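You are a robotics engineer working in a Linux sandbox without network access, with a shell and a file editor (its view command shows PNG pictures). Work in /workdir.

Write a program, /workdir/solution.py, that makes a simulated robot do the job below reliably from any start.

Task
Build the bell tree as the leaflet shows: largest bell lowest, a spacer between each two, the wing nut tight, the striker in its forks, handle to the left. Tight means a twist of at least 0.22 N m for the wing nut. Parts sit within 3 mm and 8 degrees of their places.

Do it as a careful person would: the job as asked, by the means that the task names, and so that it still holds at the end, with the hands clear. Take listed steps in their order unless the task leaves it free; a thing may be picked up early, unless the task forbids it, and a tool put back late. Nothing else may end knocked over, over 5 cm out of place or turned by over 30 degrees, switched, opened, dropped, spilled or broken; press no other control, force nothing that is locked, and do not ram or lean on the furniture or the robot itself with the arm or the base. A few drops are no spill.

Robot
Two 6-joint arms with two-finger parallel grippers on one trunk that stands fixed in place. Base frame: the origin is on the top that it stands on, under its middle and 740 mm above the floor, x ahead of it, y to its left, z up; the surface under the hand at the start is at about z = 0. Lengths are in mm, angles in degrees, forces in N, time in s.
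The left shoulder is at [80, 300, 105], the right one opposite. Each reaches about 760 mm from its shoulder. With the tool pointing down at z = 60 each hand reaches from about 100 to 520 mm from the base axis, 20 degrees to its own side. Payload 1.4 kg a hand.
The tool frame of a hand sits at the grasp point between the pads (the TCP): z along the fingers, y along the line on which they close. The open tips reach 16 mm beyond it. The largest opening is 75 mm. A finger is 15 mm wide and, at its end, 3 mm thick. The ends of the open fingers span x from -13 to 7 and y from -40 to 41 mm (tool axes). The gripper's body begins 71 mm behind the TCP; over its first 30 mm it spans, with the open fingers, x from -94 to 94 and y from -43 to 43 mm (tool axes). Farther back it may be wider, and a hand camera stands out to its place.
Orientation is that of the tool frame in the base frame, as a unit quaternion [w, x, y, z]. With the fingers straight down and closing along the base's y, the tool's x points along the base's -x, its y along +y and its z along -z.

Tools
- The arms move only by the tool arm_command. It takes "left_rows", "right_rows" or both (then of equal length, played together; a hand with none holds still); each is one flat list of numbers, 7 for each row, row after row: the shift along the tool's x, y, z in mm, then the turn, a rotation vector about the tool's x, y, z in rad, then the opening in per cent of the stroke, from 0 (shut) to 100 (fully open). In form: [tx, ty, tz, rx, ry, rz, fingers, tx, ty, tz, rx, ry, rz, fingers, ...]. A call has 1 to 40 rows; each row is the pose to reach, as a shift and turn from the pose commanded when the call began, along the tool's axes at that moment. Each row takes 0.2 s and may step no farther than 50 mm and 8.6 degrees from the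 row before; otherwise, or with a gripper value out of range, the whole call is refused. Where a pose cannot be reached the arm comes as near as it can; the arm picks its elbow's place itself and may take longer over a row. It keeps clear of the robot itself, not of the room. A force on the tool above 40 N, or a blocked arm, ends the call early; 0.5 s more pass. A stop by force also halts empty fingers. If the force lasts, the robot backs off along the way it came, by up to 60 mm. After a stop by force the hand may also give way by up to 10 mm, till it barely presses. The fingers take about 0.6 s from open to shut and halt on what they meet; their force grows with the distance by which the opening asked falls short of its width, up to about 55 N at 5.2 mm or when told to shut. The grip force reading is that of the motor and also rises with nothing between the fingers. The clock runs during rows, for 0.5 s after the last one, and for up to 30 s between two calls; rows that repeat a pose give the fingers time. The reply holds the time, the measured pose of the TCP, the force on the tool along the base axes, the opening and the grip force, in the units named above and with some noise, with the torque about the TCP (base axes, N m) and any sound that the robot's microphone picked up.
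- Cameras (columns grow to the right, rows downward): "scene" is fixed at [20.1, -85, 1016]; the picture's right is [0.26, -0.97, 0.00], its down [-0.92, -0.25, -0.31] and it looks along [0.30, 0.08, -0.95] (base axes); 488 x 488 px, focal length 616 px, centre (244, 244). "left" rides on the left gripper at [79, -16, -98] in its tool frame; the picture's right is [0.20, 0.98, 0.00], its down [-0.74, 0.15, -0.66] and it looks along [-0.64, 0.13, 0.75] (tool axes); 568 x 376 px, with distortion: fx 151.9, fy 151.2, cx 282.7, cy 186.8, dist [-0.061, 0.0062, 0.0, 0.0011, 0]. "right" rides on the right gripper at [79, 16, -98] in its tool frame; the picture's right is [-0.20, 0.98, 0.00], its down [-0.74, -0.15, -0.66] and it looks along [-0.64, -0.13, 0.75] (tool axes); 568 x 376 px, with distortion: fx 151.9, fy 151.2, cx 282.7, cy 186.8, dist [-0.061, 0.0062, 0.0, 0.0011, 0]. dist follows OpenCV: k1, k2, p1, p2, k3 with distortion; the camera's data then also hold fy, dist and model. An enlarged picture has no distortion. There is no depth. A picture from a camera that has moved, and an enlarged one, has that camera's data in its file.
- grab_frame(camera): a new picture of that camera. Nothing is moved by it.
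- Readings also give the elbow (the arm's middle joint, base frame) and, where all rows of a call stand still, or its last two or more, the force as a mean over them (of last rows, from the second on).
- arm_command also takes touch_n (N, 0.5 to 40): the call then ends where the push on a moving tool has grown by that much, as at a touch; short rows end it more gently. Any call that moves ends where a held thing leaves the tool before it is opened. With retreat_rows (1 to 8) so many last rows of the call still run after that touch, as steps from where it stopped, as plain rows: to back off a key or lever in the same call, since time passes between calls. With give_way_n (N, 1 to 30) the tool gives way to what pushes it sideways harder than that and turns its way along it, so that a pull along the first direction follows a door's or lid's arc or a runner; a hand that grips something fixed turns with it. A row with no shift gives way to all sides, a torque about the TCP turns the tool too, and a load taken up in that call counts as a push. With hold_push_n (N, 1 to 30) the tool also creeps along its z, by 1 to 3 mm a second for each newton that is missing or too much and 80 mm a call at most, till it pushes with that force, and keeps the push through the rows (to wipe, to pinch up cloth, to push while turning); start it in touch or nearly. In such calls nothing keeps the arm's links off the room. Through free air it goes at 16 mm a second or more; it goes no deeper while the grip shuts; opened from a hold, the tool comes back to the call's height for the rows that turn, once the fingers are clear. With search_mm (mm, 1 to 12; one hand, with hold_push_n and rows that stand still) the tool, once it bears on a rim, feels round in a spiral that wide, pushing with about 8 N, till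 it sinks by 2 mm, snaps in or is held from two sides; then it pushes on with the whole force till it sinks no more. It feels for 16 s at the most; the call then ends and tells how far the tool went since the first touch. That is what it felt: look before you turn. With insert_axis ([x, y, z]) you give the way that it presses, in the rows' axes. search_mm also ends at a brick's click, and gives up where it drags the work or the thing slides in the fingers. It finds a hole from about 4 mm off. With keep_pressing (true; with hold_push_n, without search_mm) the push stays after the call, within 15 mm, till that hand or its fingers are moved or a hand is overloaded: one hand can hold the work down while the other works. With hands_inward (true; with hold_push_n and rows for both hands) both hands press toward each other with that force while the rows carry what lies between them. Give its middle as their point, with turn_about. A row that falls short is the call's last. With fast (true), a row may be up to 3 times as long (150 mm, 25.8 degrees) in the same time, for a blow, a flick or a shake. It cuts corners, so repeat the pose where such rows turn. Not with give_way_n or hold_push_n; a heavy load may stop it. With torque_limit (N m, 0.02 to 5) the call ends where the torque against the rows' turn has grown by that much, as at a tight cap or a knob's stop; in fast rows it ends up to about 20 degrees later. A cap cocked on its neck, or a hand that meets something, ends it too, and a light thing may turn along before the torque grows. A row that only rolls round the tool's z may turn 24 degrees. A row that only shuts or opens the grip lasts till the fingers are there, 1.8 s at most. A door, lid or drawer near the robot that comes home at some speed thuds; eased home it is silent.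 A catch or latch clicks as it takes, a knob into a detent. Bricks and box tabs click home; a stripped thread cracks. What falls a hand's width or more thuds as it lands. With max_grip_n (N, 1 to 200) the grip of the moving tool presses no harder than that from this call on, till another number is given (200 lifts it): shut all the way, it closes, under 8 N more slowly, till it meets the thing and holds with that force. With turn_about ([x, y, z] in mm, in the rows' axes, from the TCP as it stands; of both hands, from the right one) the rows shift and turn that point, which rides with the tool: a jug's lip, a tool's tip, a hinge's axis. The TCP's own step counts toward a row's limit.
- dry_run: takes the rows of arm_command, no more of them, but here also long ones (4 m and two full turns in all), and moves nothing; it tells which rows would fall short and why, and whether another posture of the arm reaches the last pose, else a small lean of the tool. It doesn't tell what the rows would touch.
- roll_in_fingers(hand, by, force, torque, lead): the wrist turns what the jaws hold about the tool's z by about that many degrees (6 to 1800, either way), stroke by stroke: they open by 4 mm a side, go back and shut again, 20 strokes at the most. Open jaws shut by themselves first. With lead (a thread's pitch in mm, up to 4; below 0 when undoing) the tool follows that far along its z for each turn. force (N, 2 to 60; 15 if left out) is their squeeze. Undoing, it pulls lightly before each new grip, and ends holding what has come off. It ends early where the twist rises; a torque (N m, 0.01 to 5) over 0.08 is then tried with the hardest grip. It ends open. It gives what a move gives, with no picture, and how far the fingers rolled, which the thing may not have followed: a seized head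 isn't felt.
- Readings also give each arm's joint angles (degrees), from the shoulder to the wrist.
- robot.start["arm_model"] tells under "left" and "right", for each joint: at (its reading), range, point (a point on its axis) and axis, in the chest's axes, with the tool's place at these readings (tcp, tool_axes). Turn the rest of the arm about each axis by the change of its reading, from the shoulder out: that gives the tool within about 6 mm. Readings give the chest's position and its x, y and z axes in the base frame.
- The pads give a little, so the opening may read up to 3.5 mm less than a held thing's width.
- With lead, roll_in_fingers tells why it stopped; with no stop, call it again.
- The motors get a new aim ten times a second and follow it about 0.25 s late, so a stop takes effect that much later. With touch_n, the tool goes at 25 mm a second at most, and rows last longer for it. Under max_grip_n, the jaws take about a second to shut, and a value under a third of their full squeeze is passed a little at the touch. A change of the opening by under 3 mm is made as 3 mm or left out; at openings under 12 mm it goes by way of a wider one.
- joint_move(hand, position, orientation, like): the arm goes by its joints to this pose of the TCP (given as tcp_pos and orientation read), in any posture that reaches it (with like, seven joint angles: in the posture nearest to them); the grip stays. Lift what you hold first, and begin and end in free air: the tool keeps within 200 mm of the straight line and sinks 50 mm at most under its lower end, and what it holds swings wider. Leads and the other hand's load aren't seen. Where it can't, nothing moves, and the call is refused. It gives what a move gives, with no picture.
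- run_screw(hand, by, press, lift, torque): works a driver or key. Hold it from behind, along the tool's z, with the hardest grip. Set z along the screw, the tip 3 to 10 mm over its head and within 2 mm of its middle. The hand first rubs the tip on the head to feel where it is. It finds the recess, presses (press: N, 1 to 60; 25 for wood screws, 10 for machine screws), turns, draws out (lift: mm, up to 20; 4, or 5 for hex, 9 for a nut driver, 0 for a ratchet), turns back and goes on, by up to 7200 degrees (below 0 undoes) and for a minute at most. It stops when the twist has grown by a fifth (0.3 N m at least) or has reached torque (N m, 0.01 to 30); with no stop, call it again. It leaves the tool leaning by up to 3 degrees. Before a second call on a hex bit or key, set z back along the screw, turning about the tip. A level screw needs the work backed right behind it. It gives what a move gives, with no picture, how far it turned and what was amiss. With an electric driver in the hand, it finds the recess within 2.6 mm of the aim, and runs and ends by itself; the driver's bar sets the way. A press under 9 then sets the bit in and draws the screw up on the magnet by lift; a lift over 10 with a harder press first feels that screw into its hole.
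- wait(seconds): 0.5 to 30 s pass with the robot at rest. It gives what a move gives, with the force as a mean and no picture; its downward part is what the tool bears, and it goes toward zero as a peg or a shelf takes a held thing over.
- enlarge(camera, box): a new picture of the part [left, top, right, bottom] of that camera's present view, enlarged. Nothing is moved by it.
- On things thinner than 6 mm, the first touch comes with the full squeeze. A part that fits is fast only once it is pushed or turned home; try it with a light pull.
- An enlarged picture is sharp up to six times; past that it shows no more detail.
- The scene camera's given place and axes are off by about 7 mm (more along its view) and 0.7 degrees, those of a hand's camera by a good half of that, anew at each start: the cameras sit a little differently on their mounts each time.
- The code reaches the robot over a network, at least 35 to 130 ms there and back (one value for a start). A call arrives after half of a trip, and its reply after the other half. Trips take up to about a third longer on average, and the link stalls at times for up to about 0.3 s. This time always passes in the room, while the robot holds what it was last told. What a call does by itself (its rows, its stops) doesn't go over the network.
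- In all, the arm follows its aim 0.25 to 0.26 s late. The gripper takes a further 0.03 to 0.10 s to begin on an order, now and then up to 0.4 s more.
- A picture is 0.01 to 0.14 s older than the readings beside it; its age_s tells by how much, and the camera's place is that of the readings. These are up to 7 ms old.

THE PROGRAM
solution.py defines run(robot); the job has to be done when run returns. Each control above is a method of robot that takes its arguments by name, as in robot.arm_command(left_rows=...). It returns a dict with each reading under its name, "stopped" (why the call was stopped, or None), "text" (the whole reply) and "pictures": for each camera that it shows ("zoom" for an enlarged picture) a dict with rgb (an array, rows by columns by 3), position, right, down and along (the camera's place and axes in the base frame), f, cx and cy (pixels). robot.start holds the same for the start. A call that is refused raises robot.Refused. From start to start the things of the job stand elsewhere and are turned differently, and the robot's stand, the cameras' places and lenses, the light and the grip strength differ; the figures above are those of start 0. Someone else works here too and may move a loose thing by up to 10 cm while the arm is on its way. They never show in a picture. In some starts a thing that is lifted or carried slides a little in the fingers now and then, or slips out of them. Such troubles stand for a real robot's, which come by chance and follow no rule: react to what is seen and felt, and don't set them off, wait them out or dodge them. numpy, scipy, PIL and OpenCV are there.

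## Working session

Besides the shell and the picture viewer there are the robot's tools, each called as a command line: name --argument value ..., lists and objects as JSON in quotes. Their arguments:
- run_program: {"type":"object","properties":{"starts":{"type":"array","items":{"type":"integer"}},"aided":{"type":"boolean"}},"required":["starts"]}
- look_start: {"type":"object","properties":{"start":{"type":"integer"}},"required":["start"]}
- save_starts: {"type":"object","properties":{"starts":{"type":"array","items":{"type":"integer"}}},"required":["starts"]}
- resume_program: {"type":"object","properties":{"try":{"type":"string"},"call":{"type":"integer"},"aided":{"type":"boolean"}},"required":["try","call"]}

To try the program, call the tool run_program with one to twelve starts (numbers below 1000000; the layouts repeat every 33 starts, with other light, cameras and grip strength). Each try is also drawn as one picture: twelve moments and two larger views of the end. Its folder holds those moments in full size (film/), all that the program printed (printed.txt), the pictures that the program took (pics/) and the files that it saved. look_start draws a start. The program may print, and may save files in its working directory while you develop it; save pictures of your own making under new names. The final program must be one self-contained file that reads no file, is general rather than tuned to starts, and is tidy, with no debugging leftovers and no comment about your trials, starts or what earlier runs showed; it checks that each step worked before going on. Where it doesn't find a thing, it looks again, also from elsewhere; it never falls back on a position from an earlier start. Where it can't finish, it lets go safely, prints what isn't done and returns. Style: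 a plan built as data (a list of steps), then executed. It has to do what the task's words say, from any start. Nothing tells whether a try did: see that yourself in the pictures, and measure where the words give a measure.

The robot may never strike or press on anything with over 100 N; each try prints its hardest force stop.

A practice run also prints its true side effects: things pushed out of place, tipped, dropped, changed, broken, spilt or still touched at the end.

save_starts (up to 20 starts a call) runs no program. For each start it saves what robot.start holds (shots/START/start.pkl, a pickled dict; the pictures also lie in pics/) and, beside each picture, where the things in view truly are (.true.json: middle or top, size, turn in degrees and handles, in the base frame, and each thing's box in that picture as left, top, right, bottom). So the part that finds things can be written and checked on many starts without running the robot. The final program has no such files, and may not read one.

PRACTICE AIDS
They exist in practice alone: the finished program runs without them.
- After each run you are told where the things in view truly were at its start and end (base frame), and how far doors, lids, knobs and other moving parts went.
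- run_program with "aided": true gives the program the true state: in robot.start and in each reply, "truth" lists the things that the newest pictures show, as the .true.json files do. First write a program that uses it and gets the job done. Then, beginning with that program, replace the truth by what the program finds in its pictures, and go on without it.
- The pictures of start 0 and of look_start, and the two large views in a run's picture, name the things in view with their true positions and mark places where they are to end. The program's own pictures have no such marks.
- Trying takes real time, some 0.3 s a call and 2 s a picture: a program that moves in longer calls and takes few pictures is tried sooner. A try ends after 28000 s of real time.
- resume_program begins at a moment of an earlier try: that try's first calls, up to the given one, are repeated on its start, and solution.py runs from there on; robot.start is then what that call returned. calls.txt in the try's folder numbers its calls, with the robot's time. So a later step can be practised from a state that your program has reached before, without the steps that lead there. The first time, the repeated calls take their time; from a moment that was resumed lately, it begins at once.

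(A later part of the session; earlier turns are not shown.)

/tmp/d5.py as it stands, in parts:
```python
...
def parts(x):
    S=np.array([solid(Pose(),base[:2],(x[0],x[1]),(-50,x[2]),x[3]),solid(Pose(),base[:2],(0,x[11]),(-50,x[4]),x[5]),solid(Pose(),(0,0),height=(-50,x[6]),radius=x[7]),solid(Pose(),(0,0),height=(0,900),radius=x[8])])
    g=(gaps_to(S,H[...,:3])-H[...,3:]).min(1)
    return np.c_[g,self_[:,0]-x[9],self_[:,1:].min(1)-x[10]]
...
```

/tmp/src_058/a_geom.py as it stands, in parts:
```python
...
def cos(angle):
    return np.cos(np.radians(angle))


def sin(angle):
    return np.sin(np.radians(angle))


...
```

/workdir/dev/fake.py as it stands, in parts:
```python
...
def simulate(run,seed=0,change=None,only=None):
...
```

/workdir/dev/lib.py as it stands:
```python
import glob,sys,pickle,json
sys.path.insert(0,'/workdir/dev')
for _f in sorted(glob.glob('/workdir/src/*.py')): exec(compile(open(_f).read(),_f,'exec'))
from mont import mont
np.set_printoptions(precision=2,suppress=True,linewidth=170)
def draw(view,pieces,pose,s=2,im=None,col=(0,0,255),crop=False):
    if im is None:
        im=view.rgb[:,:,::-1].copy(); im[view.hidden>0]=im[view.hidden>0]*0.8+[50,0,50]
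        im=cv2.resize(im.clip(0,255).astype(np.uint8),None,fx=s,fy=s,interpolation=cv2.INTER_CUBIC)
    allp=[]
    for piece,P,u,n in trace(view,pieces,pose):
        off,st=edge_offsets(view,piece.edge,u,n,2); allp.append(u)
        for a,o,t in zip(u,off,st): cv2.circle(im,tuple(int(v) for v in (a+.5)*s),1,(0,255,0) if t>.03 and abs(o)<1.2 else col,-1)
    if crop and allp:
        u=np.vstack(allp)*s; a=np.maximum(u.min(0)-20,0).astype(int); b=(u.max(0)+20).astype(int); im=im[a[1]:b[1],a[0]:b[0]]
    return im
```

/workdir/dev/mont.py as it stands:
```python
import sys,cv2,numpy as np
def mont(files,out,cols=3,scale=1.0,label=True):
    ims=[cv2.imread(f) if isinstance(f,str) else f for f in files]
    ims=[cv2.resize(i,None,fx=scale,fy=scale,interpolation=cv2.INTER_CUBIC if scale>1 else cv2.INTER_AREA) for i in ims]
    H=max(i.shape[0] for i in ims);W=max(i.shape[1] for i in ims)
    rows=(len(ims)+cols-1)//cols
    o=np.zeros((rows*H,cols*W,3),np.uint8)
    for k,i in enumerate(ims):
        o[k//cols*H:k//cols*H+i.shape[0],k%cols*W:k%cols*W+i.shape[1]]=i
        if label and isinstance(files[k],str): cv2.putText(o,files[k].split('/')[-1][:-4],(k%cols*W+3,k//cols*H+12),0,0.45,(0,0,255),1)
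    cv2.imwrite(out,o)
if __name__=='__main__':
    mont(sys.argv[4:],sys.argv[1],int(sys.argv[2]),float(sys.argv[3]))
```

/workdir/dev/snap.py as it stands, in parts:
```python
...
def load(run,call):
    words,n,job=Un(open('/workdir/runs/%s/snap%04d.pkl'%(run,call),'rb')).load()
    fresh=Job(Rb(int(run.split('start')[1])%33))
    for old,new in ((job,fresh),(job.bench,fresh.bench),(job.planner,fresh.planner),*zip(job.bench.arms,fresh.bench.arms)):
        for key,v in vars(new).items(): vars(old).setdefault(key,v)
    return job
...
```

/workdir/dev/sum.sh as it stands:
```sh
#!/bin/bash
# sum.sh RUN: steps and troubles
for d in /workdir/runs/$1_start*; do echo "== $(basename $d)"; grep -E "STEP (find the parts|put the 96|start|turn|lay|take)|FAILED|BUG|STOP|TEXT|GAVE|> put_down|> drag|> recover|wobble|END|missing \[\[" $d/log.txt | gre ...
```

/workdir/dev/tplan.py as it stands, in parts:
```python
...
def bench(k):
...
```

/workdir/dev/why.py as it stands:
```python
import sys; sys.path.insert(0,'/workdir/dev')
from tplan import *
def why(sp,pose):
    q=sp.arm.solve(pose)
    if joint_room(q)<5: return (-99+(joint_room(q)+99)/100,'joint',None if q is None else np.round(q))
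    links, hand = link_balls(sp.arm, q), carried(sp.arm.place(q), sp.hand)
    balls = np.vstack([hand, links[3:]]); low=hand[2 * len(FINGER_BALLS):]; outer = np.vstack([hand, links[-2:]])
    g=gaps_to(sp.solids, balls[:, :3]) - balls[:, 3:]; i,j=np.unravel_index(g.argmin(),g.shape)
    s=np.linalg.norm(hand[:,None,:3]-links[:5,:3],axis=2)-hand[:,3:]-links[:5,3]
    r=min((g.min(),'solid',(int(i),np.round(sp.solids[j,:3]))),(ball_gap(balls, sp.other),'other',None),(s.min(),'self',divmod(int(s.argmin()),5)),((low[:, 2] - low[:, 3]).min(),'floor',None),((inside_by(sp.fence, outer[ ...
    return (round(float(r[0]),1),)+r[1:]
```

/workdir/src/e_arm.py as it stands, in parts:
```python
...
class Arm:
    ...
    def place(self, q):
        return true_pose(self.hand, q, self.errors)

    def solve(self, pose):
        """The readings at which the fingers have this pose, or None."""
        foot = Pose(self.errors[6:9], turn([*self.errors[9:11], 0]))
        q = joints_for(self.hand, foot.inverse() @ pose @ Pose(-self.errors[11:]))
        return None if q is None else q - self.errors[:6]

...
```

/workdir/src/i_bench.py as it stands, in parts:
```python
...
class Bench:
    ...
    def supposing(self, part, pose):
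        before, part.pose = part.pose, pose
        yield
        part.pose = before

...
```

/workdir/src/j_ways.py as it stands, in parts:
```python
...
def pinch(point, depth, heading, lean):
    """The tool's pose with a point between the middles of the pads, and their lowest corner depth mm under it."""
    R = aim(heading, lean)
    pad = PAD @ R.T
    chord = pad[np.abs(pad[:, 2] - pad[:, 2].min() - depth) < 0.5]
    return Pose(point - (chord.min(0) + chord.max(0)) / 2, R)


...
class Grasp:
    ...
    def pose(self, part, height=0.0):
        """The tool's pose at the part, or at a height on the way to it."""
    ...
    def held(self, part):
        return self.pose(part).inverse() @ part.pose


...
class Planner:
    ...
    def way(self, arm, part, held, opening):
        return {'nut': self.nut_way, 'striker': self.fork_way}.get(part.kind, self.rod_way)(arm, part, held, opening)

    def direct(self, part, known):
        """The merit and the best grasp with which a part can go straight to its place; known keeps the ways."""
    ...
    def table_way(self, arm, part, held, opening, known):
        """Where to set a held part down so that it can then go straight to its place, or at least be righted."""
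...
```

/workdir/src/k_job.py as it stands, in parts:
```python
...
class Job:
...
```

```bash
cd /workdir; cp -r src /tmp/src_059; cat /tmp/fa.txt /tmp/fb.txt | cut -c1-4 | sort | uniq -c; grep FAIL /tmp/fa.txt /tmp/fb.txt; dev/sum.sh 059 | grep -v "torque grew\|wobble\|^   (x\|STEP"; python3 - <<'P'
import numpy as np
D={258:((394,-294,-141),(367,-248)),235:((399,-263,112),(451,-251)),236:((417,-190,38),(444,-236)),257:((410,-224,38),(436,-269)),251:((335,109,85),(387,96)),240:((336,4,-12),(318,-46)),239:((340,-129,-134),(309,-87)),244:((305,23,-11),(287,-28)),247:((373,12,-63),(324,-7)),265:((178,-12,-123),(139,23)),250:((325,196,138),(366,228))}
for k,((x,y,a),(u,v)) in D.items():
    a=np.radians(a); d=np.array([u-x,v-y]); print(k, np.round([d@[np.cos(a),np.sin(a)]+7.5, d@[-np.sin(a),np.cos(a)]+52.5],1))
P
for d in runs/059_start*; do echo -n "$(basename $d): "; grep " twist " $d/log.txt | tail -3 | awk '{printf "%s ",$4}'; echo -n " | miss "; grep striker_miss $d/log.txt | sed 's/.*-> //' | awk '{printf "%s ",$1}'; echo; done 2>/dev/null
```

```text
      1 FAIL
     29 ok  
/tmp/fa.txt:FAIL 044_start101 L2 s0 |96 r35 |s l35 |88 l30 |s l35 |80 l35 |s l30 |72 l30 |s l30 |64 r35 |s l-12 PUT l30 |56 l30 |start l-34 PUT l40 |turn |lay l5x-76 PUT l5x-76 PUT l5x-76 PUT l5x-76 PUT l5x-76 PUT l5x-76 PUT [no hand gets a good hold of the striker] l5x-76 PUT l5x-76 PUT l5x-76 PUT l5x-76 PUT l5x-76 PUT l5x-76 PUT [no hand gets a good hold of the striker] l5x-76 PUT l5x-76 PUT l5x-76 PUT l5x-76 PUT l5x-76 PUT l5x-76 PUT [no hand gets a good hold of the striker] l5x-76 PUT l5x-76 PUT l5x-76 PUT l5x-76 PUT l5x-76 PUT l5x-76 PUT [no hand gets a good hold of the striker] l5x-76 PUT l5x-76 PUT l5x-76 PUT l5x-76 PUT l5x-76 PUT l5x-76 PUT [no hand gets a good hold of the striker] l5x-76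 PUT l5x-76 PUT l5x-76 PUT l5x-76 PUT l5x-76 PUT l5x-76 PUT [no hand gets a good hold of the striker] 236s
== 059_start235
504 577s > drag 64 mm bell<[ 749.2 -299.9   -1.4] y0 t0> right <[ 758.8 -300.7   62.9] y86 t125> [-88.6  15.6  -0. ]
683 789s > put_down left
1015 1412s FAILED the fingers missed the striker
1044 1446s > put_down right
1108 1537s END cpu 255
== 059_start236
492 599s > drag 64 mm bell<[ 770.6 -315.4   -0.7] y0 t0> right <[ 777.1 -315.4   64. ] y-86 t120> [-89.  -13.7  -0. ]
514 636s > drag 64 mm bell<[ 763.9 -315.5    2.9] y0 t1> right <[ 769.9 -316.7   67.6] y74 t120> [-83.9  32.6  -0. ]
990 1419s  STOP stopped in row 21 (right hand): the held thing left the tool; the commanded pose is now th
1099 1570s END cpu 263
== 059_start239
604 671s  TEXT left hand out of reach, approached as far as the a rm can: row 2 (row 2: the arm would meet the robot's body; short
1045 1409s > put_down right
1162 1608s END cpu 294
== 059_start240
545 642s  TEXT right hand out of reach, approached as far as the  arm can: row 20 (row 20: the arm would meet the robot's body; sh
1087 1525s END cpu 268
== 059_start244
512 658s > put_down left
1021 1528s END cpu 266
== 059_start247
506 591s > put_down left
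661 765s > put_down left
1223 1652s END cpu 299
== 059_start250
498 604s > put_down left
1084 1544s > put_down left
1193 1713s END cpu 298
== 059_start251
444 548s  TEXT left hand out of reach, approached as far as the a rm can: row 7 (row 7: the arm would meet the robot's body; short
458 557s > put_down left
1053 1478s > put_down left
1110 1561s END cpu 283
== 059_start257
532 673s > drag 64 mm bell<[ 764.2 -297.    -0.1] y-0 t0> right <[ 770.5 -295.9   64.6] y95 t120> [-90.   -0.4  -0. ]
1121 1659s END cpu 280
== 059_start258
502 614s > drag 64 mm bell<[ 716.9 -354.3    3.3] y0 t1> right <[ 726.  -360.6   66.8] y-78 t120> [-81.4 -38.4  -0. ]
661 806s > put_down right
1129 1586s > put_down right
1157 1635s > put_down left
1210 1711s END cpu 280
== 059_start265
573 741s > put_down left
660 868s > put_down left
1233 1819s END cpu 301
258 [-0.5 -0.2]
235 [-0.9 -0.2]
236 [ 0.5 -0.4]
257 [0.3 1. ]
251 [-0.9 -0.4]
240 [ 0.3 -0.1]
239 [-1.2  1. ]
244 [-0.4 -1. ]
247 [2.2 0.2]
265 [-0.6  0.7]
250 [-1.6  1.3]
059_start235: 0.22 0.45 0.50  | miss -1.30 -1.10 
059_start236: 0.06 0.47 0.55  | miss 2.59 1.96 0.73 0.66 
059_start239: 0.34 0.39 0.45  | miss -1.84 -2.13 -1.90 -2.55 0.17 0.57 
059_start240: 0.37 0.38 0.46  | miss -1.75 -1.99 -2.00 -2.38 0.09 -0.48 
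059_start244: 0.31 0.37 0.42  | miss 1.83 2.02 -0.11 0.31 
059_start247: 0.17 0.47 0.47  | miss -3.23 -3.00 0.84 2.20 
059_start250: 0.33 0.35 0.45  | miss -2.81 -2.29 -1.47 -2.68 -0.84 -1.38 
059_start251: 0.35 0.37 0.39  | miss -1.32 -0.58 
059_start257: 0.34 0.35 0.43  | miss 1.97 1.56 0.60 1.02 
059_start258: 0.33 0.41 0.42  | miss 0.02 -0.64 
059_start265: 0.33 0.37 0.38  | miss -4.69 -4.49 -1.14 -0.98 
```

View /workdir/runs/059_start236/film.png

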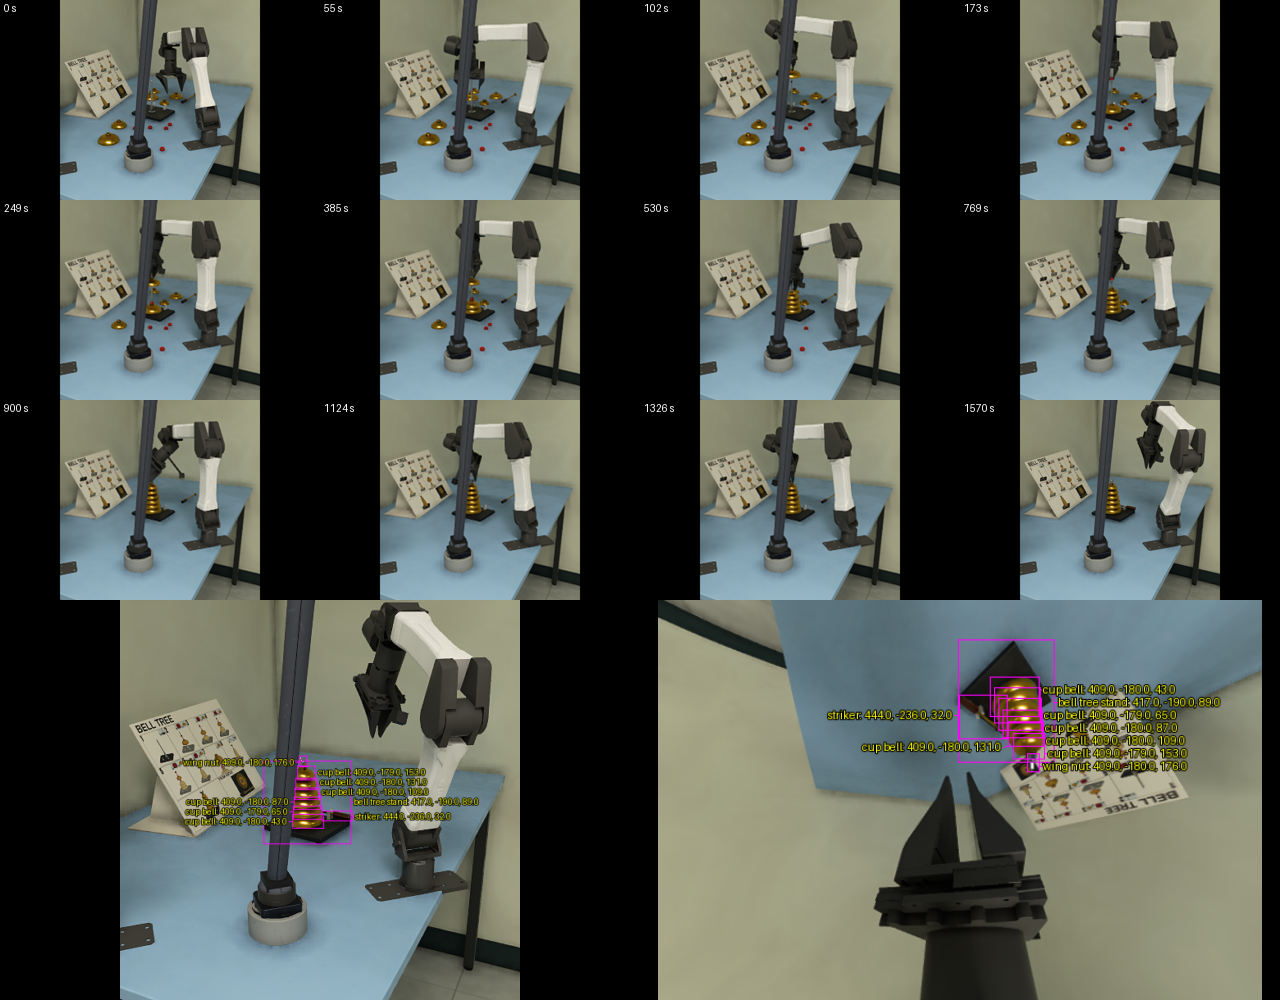

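```bash
cd /workdir; awk '$1>=975 && $1<=1030' runs/059_start236/log.txt | cut -c1-190; echo; awk '$1>=995 && $1<=1050' runs/059_start235/log.txt | cut -c1-190
```

```text
975 1383s  sight_fitted -> <[ 413.  -181.4  167.5] y-60 t3> 0.81/126 
975 1383s follow_nut right 18 -> None  
976 1386s swing to 28 at 28 True Mz -0.05 op 62.10 F [-3.8  0.4 -2.1] nut <[ 413.  -181.4  167.5] y-62 t0>
978 1388s > turn_nut right [ 413.  -181.4  175.5] 45 -41.10
979 1396s  swing to -41 at -40 True Mz 0.18 op 41.00 F [-2.4 -3.4  0.1] nut <[ 413.  -181.4  167.5] y-62 t0>
979 1396s  twist 0.18 h -40.3 op 41.00
979 1396s turn_nut -> False  
982 1404s swing to 72 at 72 True Mz -0.01 op 61.90 F [-3.9  0.8 -2.2] nut <[ 413.  -181.4  167.2] y-130 t0>
984 1404s   sight_near -> <[ 421.5 -190.4    2.3] y37 t0> 0.89/317 0.82/405 
985 1404s  sight_fitted -> <[ 412.4 -180.1  167.7] y-128 t1> 0.87/98 cpu 2
985 1404s follow_nut right 18 -> None  cpu 2
986 1407s swing to 72 at 73 True Mz -0.04 op 61.90 F [-3.3  0.4 -1.5] nut <[ 412.4 -180.1  167.7] y-130 t0>
989 1411s > turn_nut right [ 412.4 -180.1  175.7] 45 -41.10
990 1419s  STOP stopped in row 21 (right hand): the held thing left the tool; the commanded pose is now th
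990 1419s    AT <[ 406.5 -182.4  199.4] y-164 t133> q [ 18.8 -12.1 108.9  35.3  90.4   3.9] F [-1.5 -0.5  1.7] op 0.00
990 1419s  swing to -41 at 16 False Mz 0.05 op 0.00 F [-1.5 -0.5  1.7] nut <[ 412.4 -180.1  167.7] y-130 t0>
992 1421s  twist 0.05 h 12.9 op 0.00
993 1423s  twist 0.02 h 9.8 op 0.00
994 1424s  twist 0.01 h 7.0 op 0.00
995 1426s  twist 0.08 h 4.3 op 0.00
996 1430s  swing to -41 at -41 True Mz 0.06 op 0.00 F [-2.6 -2.4 -0.5] nut <[ 412.4 -180.1  167.7] y-130 t0>
996 1430s  twist 0.06 h -41.0 op 0.00
996 1430s turn_nut -> False  
999 1436s swing to 26 at 26 True Mz -0.03 op 62.20 F [-3.   0.7 -2. ] nut <[ 412.4 -180.1  167.3] y-64 t0>
1001 1436s   sight_near -> <[ 422.1 -191.5    2.1] y37 t0> 0.92/380 0.85/469 
1002 1436s  sight_fitted -> None 0.32/51 
1004 1436s   sight_near -> <[ 421.6 -192.1    1.8] y37 t0> 0.92/380 0.84/464 
1005 1436s  sight_fitted -> <[ 412.8 -181.3  167.2] y-169 t1> 0.87/86 cpu 3
1005 1436s follow_nut right 18 -> None  cpu 5
1006 1443s swing to 34 at 34 True Mz -0.04 op 62.20 F [-2.2  0.4 -1.3] nut <[ 412.8 -181.3  167.2] y-169 t0>
1008 1445s > turn_nut right [ 412.8 -181.3  175.2] 45 -41.10
1009 1448s  STOP stopped in row 7 (right hand): the torque grew by the amount asked; the commanded pose is 
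1009 1448s  swing to -41 at 22 False Mz -0.03 op 15.00 F [-0.1 -0.2  0.5] nut <[ 412.8 -181.3  167.2] y-169 t0>
1011 1450s  twist 0.47 h 22.0 op 15.00
1012 1451s  twist 0.55 h 19.1 op 15.00
1012 1451s turn_nut -> True  
1015 1456s move z205 off [ 0.8 -0.7  1.8] 0.8 deg op 62.60 F [ 0.5  0.6 -1.1]
1015 1456s STEP lay the striker in its forks
1015 1456s > take striker<[ 568.4 -459.8    6.7] y-53 t0> right lean 35 turned 0 bank 0 short 0 at [0. 0. 0.]
1022 1466s   inspect -> striker<[ 570.2 -462.8   13.6] y-54 t0> 0.66/76 
1022 1466s  confirm right striker<[ 570.2 -462.8   13.6] y-54 t0> -> True  
1024 1469s  move z33 off [-0.3  0.2 -1.3] 0.2 deg op 23.50 F [1.5 0.  2.3]
1025 1469s  refit striker moved [-1.3  1.9  2.1] turn [ 0.4  0.3 -0.4] 0.62/71
1026 1470s  move z19 off [-1.2 -0.3  0.5] 0.4 deg op 23.50 F [-0.8 -0.2  0.4]
1027 1470s  refit striker moved [-0.4  3.4 -0.7] turn [0.7 0.6 0.5] 0.59/71

995 1386s  twist 0.50 h -15.4 op 14.80
995 1386s turn_nut -> True  
998 1391s move z206 off [2.4 0.1 2.3] 0.7 deg op 61.60 F [-0.1 -0.6 -1.7]
998 1391s STEP lay the striker in its forks
998 1391s > take striker<[ 525.3 -441.7    9.1] y-40 t0> right lean 35 turned 0 bank 0 short 0 at [0. 0. 0.]
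1000 1398s   inspect -> striker<[ 527.3 -442.6   10.4] y-41 t0> 0.98/120 
1000 1398s  confirm right striker<[ 527.3 -442.6   10.4] y-41 t0> -> True  
1001 1399s  move z30 off [0.4 0.1 2.1] 0.7 deg op 23.60 F [0.7 0.6 0.8]
1002 1399s  refit striker moved [-0.5  1.7  1. ] turn [ 0.2  0.1 -1. ] 0.72/84
1005 1402s  move z15 off [-0.4 -0.4 -1.3] 0.1 deg op 23.60 F [-3.8  0.9 -0.7]
1006 1402s  refit striker moved [-1.   3.3  2.6] turn [ 0.5  0.6 -0. ] 0.74/90
1013 1410s  move z11 off [1. 2. 4.] 0.6 deg op 23.60 F [ 3.5 -0.2  0.1]
1015 1412s TROUBLE in take the fingers missed the striker 0.72/84 0.74/90
1015 1412s FAILED the fingers missed the striker
1015 1412s > recover
1022 1421s  move z63 off [0.6 1.  2.4] 0.5 deg op 15.00 F [ 0.  -0.7 -2. ]
1022 1421s > take striker<[ 525.8 -437.6   14.1] y-42 t1> right lean 35 turned 0 bank 0 short 0 at [62.  0.  0.]
1024 1423s   inspect -> None 0.32/34 
1024 1423s  confirm right striker<[ 525.8 -437.6   14.1] y-42 t1> -> False  
1025 1427s > scan right
1027 1427s  inspect -> striker<[ 531.4 -441.1   11.2] y-41 t1> 0.91/155 
1027 1427s scan -> view  
1027 1427s SURVEY 1 missing [] stand <[ 401.2 -261.9    0. ] y112 t0>
1027 1427s > take striker<[ 531.4 -441.1   11.2] y-41 t1> right lean 5 turned 0 bank 0 short 0 at [-58.  -0.  -0.]
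1029 1432s   inspect -> striker<[ 527.4 -440.2   11.7] y-40 t1> 0.98/110 
1029 1432s  confirm right striker<[ 527.4 -440.2   11.7] y-40 t1> -> True  
1031 1434s  move z30 off [ 1.  -0.2  0.7] 0.5 deg op 34.00 F [ 5.3 -1.5  1.1]
1032 1434s  refit striker moved [0.1 0.1 0.1] turn [-0.2 -0.2  0.1] 0.98/114
1033 1435s  move z13 off [0.1 0.6 0.4] 0.2 deg op 34.00 F [-0.2  0.1  1.1]
1034 1435s  refit striker moved [ 0.1  1.4 -1.1] turn [-0.   0.1  0.2] 0.98/115
1041 1443s  move z6 off [-0.8  0.1  0.6] 0.3 deg op 34.00 F [-4.   1.2 -1. ]
1043 1446s  move z51 off [-1.5 -0.  -1.6] 0.1 deg op 15.60 F [-0.7 -0.1 -2.4]
1044 1446s   refit striker moved [ 0.1 -0.3  0.4] turn [-0.2 -0.1  0. ] 0.98/44
1044 1446s  sight_held -> True 0.98/114 0.98/115 0.98/44 
1044 1446s > put_down right
1049 1454s  move z18 off [-0.9  0.  -0.9] 0.5 deg op 15.60 F [0.  0.5 0.1]
1050 1456s  move z-0 off [ 3.7 -0.9  6.2] 0.4 deg op 15.60 seat [-161.9   94.1    9.2] F [ 0.6 -1.3  4.6]
```

```bash
cd /workdir; cat dev/snap.py; cat > /tmp/l2.py <<'P'
import sys; sys.path.insert(0,'/workdir/dev')
import fake
from fake import *
_pd=Job.put_down
def pd(s,arm):
    p=arm.part; w=s.planner.table_way(arm,p,arm.held,arm.grasp.opening,{})
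    print('put',p,'way',w and (w[1].pose.p.round(),round(w[1].pose.yaw)),'stand',s.bench.stand.pose.p.round(),round(s.bench.stand.pose.yaw))
    if w:
        with s.bench.supposing(p,w[1].pose):
            m,g=s.planner.direct(p,{}); print('  direct',m,g.arm.hand,g.lean,g.turned,g.point)
    _pd(s,arm); p=s.bench.parts[-1]; print('  now',p.pose.p.round(),round(p.pose.yaw),round(p.pose.tilt))
Job.put_down=pd
_tk=Job.take
def tk(s,p,g):
    m=s.planner.way(g.arm,p,g.held(p),g.opening); _tk(s,p,g)
    print('take',g.arm.hand,g.lean,g.turned,g.point,'way before',m,'after',g.arm.part and s.planner.way(g.arm,p,g.arm.held,g.opening))
Job.take=tk
lib.ATTEMPTS=1
for seed in (0,1): print(simulate('044_start101',seed,only=['lay']))
P
OMP_NUM_THREADS=1 BERTH=-10 timeout 500 python3 /tmp/l2.py
```

```text
import sys; sys.path.insert(0,'/workdir/dev')
from why import *
import lib
class Un(pickle.Unpickler):
    def persistent_load(s,i): return None if i=='P' else getattr(lib,i)
def load(run,call):
    words,n,job=Un(open('/workdir/runs/%s/snap%04d.pkl'%(run,call),'rb')).load()
    fresh=Job(Rb(int(run.split('start')[1])%33))
    for old,new in ((job,fresh),(job.bench,fresh.bench),(job.planner,fresh.planner),*zip(job.bench.arms,fresh.bench.arms)):
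        for key,v in vars(new).items(): vars(old).setdefault(key,v)
    return job
def whyq(sp,q,floor=LOOSE_HEIGHT):
    links, hand = link_balls(sp.arm, q), carried(sp.arm.place(q), sp.hand)
    balls = np.vstack([hand, links[3:]]); outer = np.vstack([hand, links[-2:]])
    g=gaps_to(sp.solids, balls[:, :3]) - balls[:, 3:]; i,j=np.unravel_index(g.argmin(),g.shape)
    s=np.linalg.norm(hand[:,None,:3]-links[:5,:3],axis=2)-hand[:,3:]-links[:5,3]
    r=min((g.min(),'solid',(int(i),np.round(sp.solids[j,:3]))),(ball_gap(balls, sp.other),'other',None),(s.min(),'self',divmod(int(s.argmin()),5)),((balls[:, 2] - balls[:, 3]).min()-floor,'floor',None),((inside_by(sp.fence, outer[:, :2]) - outer[:, 3]).min(),'fence',None),(sp.berth(sp.arm.place(q))+12,'berth',None),key=lambda t:t[0])
    return (round(float(r[0]),1),)+r[1:]+(round(joint_room(q),1),)
take left 5 0 [-76.  -0.  -0.] way before (None, None) after (None, None)
put striker way (array([180.,   0.,   7.]), -68) stand [311. 115.   0.] 97
  direct 29.46366520224761 left 5 0 [62.  0.  0.]
  now [176.  -1.   7.] -68 0
take left 5 0 [-76.  -0.  -0.] way before (None, None) after (None, None)
put striker way (array([180.,   0.,   7.]), -68) stand [311. 115.   0.] 97
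  direct 29.463665202250432 left 5 0 [62.  0.  0.]
  now [178.   2.   7.] -68 0
take left 5 0 [-76.  -0.  -0.] way before (None, None) after (None, None)
put striker way (array([180.,   0.,   7.]), -68) stand [311. 115.   0.] 97
  direct 29.463665202239163 left 5 0 [62.  0.  0.]
  now [180.  -2.   7.] -68 0
take left 5 0 [-76.  -0.  -0.] way before (None, None) after (None, None)
put striker way (array([180.,  -0.,   7.]), -68) stand [311. 115.   0.] 97
  direct 29.46366520229674 left 5 0 [62.  0.  0.]
  now [182.  -4.   7.] -68 0
take left 5 0 [-76.  -0.  -0.] way before (None, None) after (None, None)
put striker way (array([180.,   0.,   7.]), -68) stand [311. 115.   0.] 97
  direct 29.463665202246872 left 5 0 [62.  0.  0.]
  now [180.   5.   7.] -68 0
take left 5 0 [-76.  -0.  -0.] way before (None, None) after (None, None)
put striker way (array([180.,   0.,   7.]), -68) stand [311. 115.   0.] 97
  direct 29.46366520226516 left 5 0 [62.  0.  0.]
  now [182.   0.   7.] -68 0
Could not yet : no hand gets a good hold of the striker.
FAIL 044_start101 L2 s0 |lay l5x-76 PUT l5x-76 PUT l5x-76 PUT l5x-76 PUT l5x-76 PUT l5x-76 PUT [no hand gets a good hold of the striker] 23s
take left 5 0 [-76.  -0.  -0.] way before (None, None) after (None, None)
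put striker way (array([180.,  -0.,   7.]), -68) stand [311. 115.   0.] 97
  direct 29.463665202309414 left 5 0 [62.  0.  0.]
  now [181.   2.   7.] -68 0
take left 5 0 [-76.  -0.  -0.] way before (None, None) after (None, None)
put striker way (array([180.,   0.,   7.]), -68) stand [311. 115.   0.] 97
  direct 29.46366520224641 left 5 0 [62.  0.  0.]
  now [178.  -2.   7.] -68 0
take left 5 0 [-76.  -0.  -0.] way before (None, None) after (None, None)
put striker way (array([180.,   0.,   7.]), -68) stand [311. 115.   0.] 97
  direct 29.46366520224568 left 5 0 [62.  0.  0.]
  now [180.  -2.   7.] -68 0
take left 5 0 [-76.  -0.  -0.] way before (None, None) after (None, None)
put striker way (array([180.,  -0.,   7.]), -68) stand [311. 115.   0.] 97
  direct 29.46366520230029 left 5 0 [62.  0.  0.]
  now [180.   1.   7.] -68 0
take left 5 0 [-76.  -0.  -0.] way before (None, None) after (None, None)
put striker way (array([180.,   0.,   7.]), -69) stand [311. 115.   0.] 97
  direct 29.46366520226976 left 5 0 [62.  0.  0.]
  now [179.  -1.   7.] -69 0
take left 5 0 [-76.  -0.  -0.] way before (None, None) after (None, None)
put striker way (array([180.,  -0.,   7.]), -68) stand [311. 115.   0.] 97
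  direct 29.463665202276758 left 5 0 [62.  0.  0.]
  now [183.  -2.   7.] -68 0
Could not yet : no hand gets a good hold of the striker.
FAIL 044_start101 L2 s1 |lay l5x-76 PUT l5x-76 PUT l5x-76 PUT l5x-76 PUT l5x-76 PUT l5x-76 PUT [no hand gets a good hold of the striker] 28s
```

```bash
cd /workdir; head -c 1500 runs/059_start236/stops.txt; echo; grep -E "^ *(98[7-9]|99[0-3])[ :]" runs/059_start236/calls.txt | cut -c1-260; ls runs/059_start236 | grep -E "^d(098|099|100)"; python3 - <<'P'
import sys; sys.path.insert(0,'/workdir/dev')
from lib import *
for h in (72,40,16): print(pinch(np.array([412.4,-180.1,175.7]),5,h,45).p)
P
```

```text
990 t: 1418.9
left_tcp_pos: [263.6, 300.9, 266.4]
left_orientation: [0.246, -0.004, 0.969, -0.02]
left_ft_force: [0.0, -0.3, -0.3]
left_moment: [0.01, -0.02, 0.01]
left_opening: 75.0
left_grip_force: 0.0
left_joint angles: [-2.8, -21.4, 0.0, 89.4, 83.6, 86.5, -1.5]
left_elbow: [-16.1, 296.0, 350.8]
right_tcp_pos: [404.0, -181.1, 200.2]
right_orientation: [0.399, -0.117, 0.906, 0.077]
right_ft_force: [-1.5, -0.5, 1.7]
right_moment: [0.01, 0.04, 0.05]
right_opening: 0.0
right_grip_force: 37.6
right_joint angles: [18.8, -12.2, 0.0, 109.0, 35.1, 90.4, 3.9]
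right_elbow: [26.0, -311.1, 363.2]
right joints allow a turn about the tool's z of: [120.0, -120.0]
chest position: [0.1, 0.3, 105.0]
chest axes: [[1.0, 0.0, 0.0], [0.0, 1.0, 0.0], [0.0, 0.0, 1.0]]
stopped in row 21 (right hand): the held thing left the tool; the commanded pose is now the measured one [[  4.6   5.2  89.   63.2  47.4 -58.2]
 [  4.9   3.4  92.2  59.2  48.9 -54.6]
 [  5.3   1.7  94.3  56.2  50.3 -50.6]
 [  5.7   0.2  96.2  53.4  51.9 -46.6]
 [  6.2  -1.3  98.   50.8  53.5 -42.8]
 [  6.8  -2.7  99.7  48.5  55.4 -39.1]
 [  7.4  -4.  101.2  46.3  57.3 -35.5]
 [  8.1  -5.2 102.6  44.3  59.4 -32. ]
 [  8.8  -6.3 103.9  42.5  61.6 -28.6]
 [  9.6  -7.3 105.1  40.9  63.9 -25.3]
 [ 10.4  -8.2 106.1  39.5  66.3 -22.1]
 [ 11.2  -9.  107.   38.2  68.8 -18.9]
 [ 12.1  -9.7 107.8  37.2  71.4 -15.9]
 [ 13.  -10.4 108.5  36.3  74.1 -12.9]
 [ 14.  -10.9 109.   35.5  76.8  -9.9]
 [ 15.  -11.3 109.5  34.9  79.6  -7. ]
 [ 16.  -11.5 
987 1408.1 s arm_command
988 1409.3 s arm_command
989 1411.0 s arm_command
990 1418.9 s arm_command
991 1419.7 s joint_move
992 1421.1 s arm_command
993 1422.6 s arm_command
d0984_308_sight_near.jpg
d0984_309_sight_near.jpg
d0985_310_sight_fitted.jpg
d1001_311_sight_near.jpg
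d1001_312_sight_near.jpg
d1002_313_sight_fitted.jpg
d1004_314_sight_near.jpg
d1004_315_sight_near.jpg
d1005_316_sight_fitted.jpg
[ 409.97 -187.57  185.55]
[ 406.38 -185.15  185.55]
[ 404.85 -182.27  185.55]
```

```bash
cd /workdir; sed -n 36,62p runs/059_start236/stops.txt | cut -c1-100; python3 - <<'P'
import sys; sys.path.insert(0,'/workdir/dev')
from snap import *
job=load('059_start236',1015); a=job.bench.arms[1]
print(a.errors.round(1), a.friction.state.round(2))
for h in (40,25,19,16,13): print(h,a.solve(pinch(np.array([412.4,-180.1,175.7]),5,h,45)).round(1))
print(a.place(np.array([18.8,-12.1,108.9,35.3,90.4,3.9])).p)
P
python3 dev/mont.py /tmp/m.png 3 0.8 runs/059_start236/d0984_309_sight_near.jpg runs/059_start236/d0985_310_sight_fitted.jpg runs/059_start236/d1005_316_sight_fitted.jpg
```

```text
 [ 15.  -11.3 109.5  34.9  79.6  -7. ]
 [ 16.  -11.5 109.8  34.5  82.4  -4.1]
 [ 17.  -11.7 110.   34.3  85.2  -1.2]
 [ 18.1 -11.8 110.1  34.1  88.    1.7]
 [ 19.1 -11.8 110.1  34.1  90.9   4.5]
 [ 20.1  -9.8 108.1  36.1  93.7   7.4]
 [ 21.1  -9.5 107.9  36.5  96.5  10.2]
 [ 22.1  -9.2 107.5  37.   99.3  13.1]
 [ 23.1  -8.7 107.   37.6 102.   16.1]
 [ 24.   -8.2 106.4  38.4 104.7  19.1]
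 [ 25.   -7.5 105.7  39.4 107.3  22.1]
 [ 25.8  -6.8 104.8  40.5 109.9  25.2]
 [ 26.7  -5.9 103.8  41.9 112.3  28.3]
 [ 27.5  -5.  102.7  43.4 114.7  31.6]
 [ 28.2  -3.9 101.5  45.1 117.   34.9]
 [ 28.9  -2.8 100.2  46.9 119.1  38.3]
 [ 29.5  -1.5  98.7  49.  121.2  41.9]
 [ 30.1  -0.2  97.1  51.3 123.1  45.5]
 [ 30.7   1.2  95.4  53.7 124.8  49.2]
 [ 31.1   2.7  93.5  56.4 126.4  53.1]
 [ 31.6   4.4  91.5  59.2 127.9  57. ]
 [ 31.9   6.   89.4  62.2 129.2  61. ]
 [ 32.3   7.8  87.1  65.4 130.4  65.1]
 [ 32.5   9.7  84.8  68.7 131.4  69.3]]
[-0.3  0.2  0.2  0.6  1.3 -1.8  3.5  6.1 -0.4 -0.1 -0.4 -0.3 -0.3 -0. ] [[ 0.06  0.27]
 [-0.21  0.81]
 [ 0.81  0.81]
 [-0.42  0.9 ]
 [ 0.15  0.63]
 [ 0.21  0.7 ]]
40 [ 11.   -8.1 106.7  39.7  68.3 -19.7]
25 [ 15.8 -10.6 109.4  35.9  81.8  -4.8]
19 [ 17.8 -10.9 109.7  35.5  87.5   1. ]
16 [ 18.9 -10.9 109.7  35.6  90.3   3.8]
13 [ 19.9 -10.7 109.6  35.7  93.2   6.7]
[ 406.42 -182.26  199.21]
```

View /tmp/m.png

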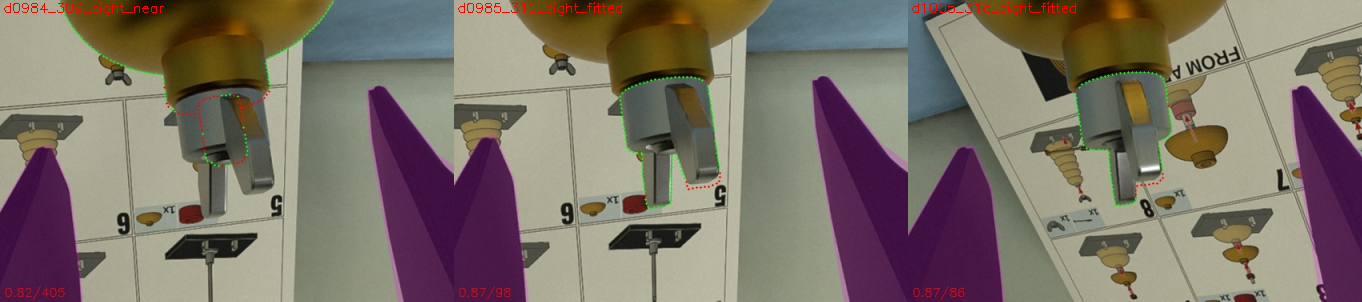

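```bash
cd /workdir; awk '$1>=1026 && $1<=1045' runs/059_start236/log.txt | cut -c1-170; ls runs/059_start235 | grep -E "^d(100|101)"; ls runs/059_start236 | grep -E "^d(102|103)"; python3 dev/mont.py /tmp/m.png 3 0.8 runs/059_start235/d100*_inspect.jpg runs/059_start235/d1015*.jpg runs/059_start236/d1022*.jpg runs/059_start236/d103[0-9]*held.jpg; for d in runs/05[179]_start*; do [ -f $d/log.txt ] && awk '/> take striker/{t=1; printf "\n%s %s %s %s:",FILENAME,$(NF-11),$(NF-9),$(NF-2)} t&&/inspect ->/{printf " I %s %s",$(NF-3),$NF} t&&/refit striker/{s=$0; sub(/.*moved/,"",s); sub(/turn.*\]/,"",s); printf " R%s",s} /sight_held|TROUBLE/{t=0}' $d/log.txt; done | sed 's/runs\///; s/\/log.txt//' | cut -c1-190
```

```text
1026 1470s  move z19 off [-1.2 -0.3  0.5] 0.4 deg op 23.50 F [-0.8 -0.2  0.4]
1027 1470s  refit striker moved [-0.4  3.4 -0.7] turn [0.7 0.6 0.5] 0.59/71
1034 1478s  move z12 off [-0.4  2.  -0.2] 0.3 deg op 23.50 F [ 4.4 -1.7  0.6]
1037 1482s  move z57 off [ -2.7  -2.6 -14. ] 2.1 deg op 4.50 F [-1.1 -0.2 -3.2]
1038 1482s   refit striker moved [-4.6  0.3  4.3] turn [-2.4 -3.   1.2] 0.93/90
1038 1482s  sight_held -> True 0.62/71 0.59/71 0.93/90 
1041 1488s  refit striker moved [ 1.   0.1 -0.6] turn [-0.7  0.9  0.6] 1.00/98
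1041 1488s sight_held -> True 1.00/98 
1043 1488s sight_near -> <[ 420.4 -188.7    2. ] y38 t0> 0.92/627 0.92/627 
1043 1488s  seat [-10.2 -68.4  75.8]
1045 1493s move z48 off [ 0.7  0.1 -0.3] 0.4 deg op 4.50 F [-1.7  0.2 -1.1]
d1000_297_inspect.jpg
d1015_298_take.jpg
d1015_299_take.jpg
d1022_317_inspect.jpg
d1038_318_sight_held.jpg
d1038_319_sight_held.jpg
d1038_320_sight_held.jpg

051_start136 t1> lean [0.: I 9.5] 0.89/116 R [-0.1 -0.9  0.2]  0.70/81 R [-0.8  1.3  2. ]  0.73/83 R [-0.7  0.   1.7]  0.96/96
051_start136 t0> lean [62.: I 10.9] 0.99/130 R [0.8 1.2 0.2]  0.99/114 R [ 1.1 -1.1 -1.6]  0.96/110 R [ 0.5  0.  -1.4]  0.98/100
051_start152 t0> lean [-76.: I ] 0.99/130 R [-0.7 -1.1  0.4]  1.00/113 R [ 0.2  0.4 -0.3]  0.96/107 R [0.5 0.1 0.9]  1.00/108
051_start152 t0> lean [62.: I 11.5] 0.97/127 R [ 0.1 -0.2  0.4]  0.97/111 R [-0.9 -0.6 -1. ]  0.96/108 R [-0.9 -0.3 -0.6]  0.99/101
051_start154 t1> lean [-76.: I 11.6] 0.96/86 R [ 0.2  2.  -3.4]  0.54/53 R [-1.2 -0.5 -0.1]  0.96/82 R [-1.  -0.1  0.2]  1.00/20
051_start155 t0> lean [62.: I ] 0.97/112 R [ 0.2 -0.6 -0.6]  0.92/118 R [ 0.5 -0.6 -0.1]  0.88/123 R [-0.3  0.1  1. ]  0.74/45
051_start156 t0> lean [-76.: I 8.9] 0.93/113 R [-0.1  0.6 -0.1]  0.93/104 R [ 0.1 -0.2  0.3]  0.94/105 R [-1.   0.   1.3]  0.99/104
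051_start156 t0> lean [0.: I 8.3] 0.96/108 R [ 0.3  0.6 -0.8]  1.00/102 R [-0.2  0.2  0.3]  0.94/103 R [-1.2  0.2 -0.4]  1.00/87
051_start160 t1> lean [-76.: I 9.1] 0.99/103 R [-0.   2.5 -2.1]  0.55/54 R [-1.3 -0.9  0.4]  0.71/20
051_start160 t0> lean [-76.: I ] 1.00/138 R [-0.3 -0.2  0.4]  0.99/112 R [ 0.1 -1.   0.1]  0.95/105 R [-0.9  0.2  1.2]  1.00/105
051_start161 t0> lean [-76.: I 8.4] 0.97/106 R [ 0.2  1.1 -0.7]  0.97/114 R [ 0.   0.3 -0.2]  0.92/110 R [-1.1  0.7  0.8]  0.95/58
051_start161 t1> lean [0.: I 8.8] 0.99/113 R [-0.7 -0.1 -0.3]  0.98/103 R [-0.3 -0.3 -0.3]  0.98/109 R [-0.5  0.6 -0.4]  1.00/87
051_start162 t0> lean [0.: I 8.3] 0.96/87 R [-0.4 -0.5 -0.2]  0.96/97 R [ 0.6  0.7 -0.3]  0.90/89 R [ 0.4  0.  -1.1]  0.90/69
051_start164 t0> lean [0.: I 7.9] 0.99/102 R [-0.5 -0.2 -0.1]  0.98/97 R [-0.6  1.2  0.3]  0.94/93 R [ 1.2 -0.2 -0.9]  0.96/78
057_start201 lean turned [0.: I 10.1] 0.97/140 R [-0.3  0.3 -0.1]  0.94/109 R [-0.4 -0.6 -1.1]  0.85/102 R [0.2 0.2 0.4]  0.77/78
057_start202 lean turned [0.: I 9.9] 0.98/106 R [-0.2 -1.9 -0.6]  0.68/79 R [-2.   1.8  2.5]  0.67/84 R [0.4 0.3 2.7]  0.93/104
057_start202 lean turned [62.: I 10.9] 0.98/131 R [ 0.2 -0.1  0. ]  0.97/112 R [ 1.  -0.4 -1. ]  0.98/110 R [ 0.5  0.2 -0.8]  0.98/100
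057_start203 lean turned [0.: I inspect 0.19/20 I 15.7] 0.99/135
057_start203 lean turned [-76.: I 14.3] 0.94/115 R [-0.7 -0.1  0.8]  0.92/119 R [ 0.2 -0.2 -2.1]  0.86/118 R [-2.5  0.1  1.4]  0.95/59
057_start204 lean turned [15.: I 15.4] 0.85/121 R [ 0.8 -2.8 -1.3]  0.79/95 R [ 1.3 -1.5 -4.8]  0.87/107 R [-0.7 -0.3  0. ]  0.85/94
057_start211 lean turned [62.: I 11.6] 0.98/109 R [ 0.6 -1.4 -1.4]  0.90/96 R [-0.2  1.2  0.7]  0.88/93 R [0.3 0.1 1.2]  0.87/87
057_start219 lean turned [-76.: I ] 0.91/101 R [-0.3  0.2  0.4]  0.92/97 R [-0.3 -0.2 -0.2]  0.93/87 R [-1.3  0.4  0.7]  1.00/37
057_start219 lean turned [0.: I 12.7] 0.97/104 R [-1.1  0.5 -0.9]  0.93/99 R [ 0.2 -0.1 -0.1]  0.93/98 R [-0.2  0.4 -0.3]  1.00/88
057_start223 lean turned [0.: I 13.1] 0.97/130 R [ 2.3  0.8 -1.1]  0.95/108 R [0.  0.5 0. ]  0.90/106 R [-0.6 -1.2  0.2]  0.96/97
057_start224 lean turned [0.: I ] 0.74/68
057_start224 lean turned [62.: I 11.3] 1.00/113
057_start224 lean turned [15.: I inspect 0.61/89 I 11.1] 0.97/117
057_start224 lean turned [62.: I 10.9] 0.98/105 R [0.1 0.9 1.1]  0.91/77 R [ 0.5 -0.9 -1.5]  0.88/63 R [-0.7 -0.1 -0.9]  0.85/50
057_start231 lean turned [-76.: I 10.7] 1.00/91 R [-0.2  0.5 -1.3]  0.93/28 R [ 0.1  0.3 -0. ]  0.90/27 R [-0.1 -0.1 -0. ]  0.95/20
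057_start232 lean turned [-76.: I 9.3] 1.00/103 R [ 0.5  1.7 -1.7]  0.59/57 R [-1.2 -0.   0.4]  0.61/17 R [-0.7  0.2  0.5]  0.95/19
059_start235 lean turned [0.: I 10.4] 0.98/120 R [-0.5  1.7  1. ]  0.72/84 R [-1.   3.3  2.6]  0.74/90
059_start235 lean turned [62.: I inspect 0.32/34 I 11.2] 0.91/155
059_start235 lean turned [-58.: I 11.7] 0.98/110 R [0.1 0.1 0.1]  0.98/114 R [ 0.1  1.4 -1.1]  0.98/115 R [ 0.1 -0.3  0.4]  0.98/44
059_start235 lean turned [62.: I 11.5] 0.98/129 R [ 0.1 -0.1 -0.2]  0.98/109 R [ 2.3 -0.  -0.2]  0.93/103 R [ 0.7 -0.1 -2.6]  0.96/98
059_start236 lean turned [0.: I 13.6] 0.66/76 R [-1.3  1.9  2.1]  0.62/71 R [-0.4  3.4 -0.7]  0.59/71 R [-4.6  0.3  4.3]  0.93/90
059_start239 lean turned [-76.: I 9.4] 0.98/111 R [-1.2  0.1 -0.1]  0.97/114 R [0.  0.5 0.2]  0.97/116 R [1.  0.  0.3]  1.00/41
059_start239 lean turned [0.: I 9.4] 0.99/115 R [ 0.9 -0.1  0.6]  0.99/103 R [-0.5  0.3  0. ]  0.98/102 R [-0.7  0.2 -0.9]  1.00/89
059_start240 lean turned [62.: I 9.2] 1.00/129 R [ 0.2 -0.2 -0.1]  1.00/110 R [ 0.3 -0.1 -0.2]  0.99/106 R [-0.9 -0.2 -0.6]  1.00/97
059_start244 lean turned [62.: I 12.2] 0.96/108 R [0.9 0.4 0. ]  0.97/97 R [-0.9 -0.3 -0.5]  0.91/100 R [0.5 0.3 1.4]  0.95/97
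059_start247 lean turned [15.: I ] 0.97/114 R [ 0.7 -0.9 -0.3]  0.84/102 R [-0.5 -0.5 -0.3]  0.80/99 R [-0.   0.5 -0.3]  0.87/85
059_start250 lean turned [-76.: I 10.6] 0.97/111 R [-1.   0.  -0.4]  0.97/113 R [ 0.9  0.4 -0.1]  0.97/111 R [-0.4  0.2  0. ]  1.00/30
059_start250 lean turned [0.: I ] 0.96/137 R [ 2.   0.4 -0.8]  0.97/110 R [ 0.3 -0.  -0.1]  0.88/104 R [-0.3 -0.1 -1. ]  0.98/104
059_start251 lean turned [-76.: I 11.6] 0.98/117 R [ 0.8  0.2 -0.2]  0.97/114 R [-0.6 -0.4 -0. ]  0.97/110 R [ 0.1  0.1 -1.3]  0.74/20
059_start251 lean turned [62.: I 12.3] 0.95/127 R [ 1.7 -1.  -0.6]  0.99/114 R [-1.9  0.4  1.3]  0.94/102 R [-0.8  0.3 -1.6]  0.97/100
059_start257 lean turned [15.: I 10.2] 0.84/124 R [1.1 7.4 5.8]  0.71/83 R [2.1 1.1 1.1]  0.62/75 R [1.9 0.3 4.7]  0.95/114
059_start258 lean turned [-76.: I 11.5] 0.98/114 R [-0.7 -2.1 -0.4]  0.96/116 R [-0.6  1.1 -0.6]  0.95/119 R [-0.9  0.   1.3]  0.96/45
059_start258 lean turned [62.: I 10.2] 0.97/90 R [ 0.1 -0.1  0.4]  0.99/106 R [-0.4 -0.  -1.1]  0.97/108 R [-0.6 -0.   0.5]  0.90/36
059_start258 lean turned [0.: I 10.2] 0.96/87 R [-0.7  0.1 -0.3]  0.94/97 R [-0.2  0.4  0.3]  0.92/92 R [-1.   0.3 -1.1]  1.00/77
059_start265 lean turned [-76.: I 9.8] 0.99/107 R [-0.5 -1.9  0.9]  0.98/100 R [ 0.5  1.5 -1.8]  0.89/24 R [-0.3  0.1 -0.6]  0.74/58
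```

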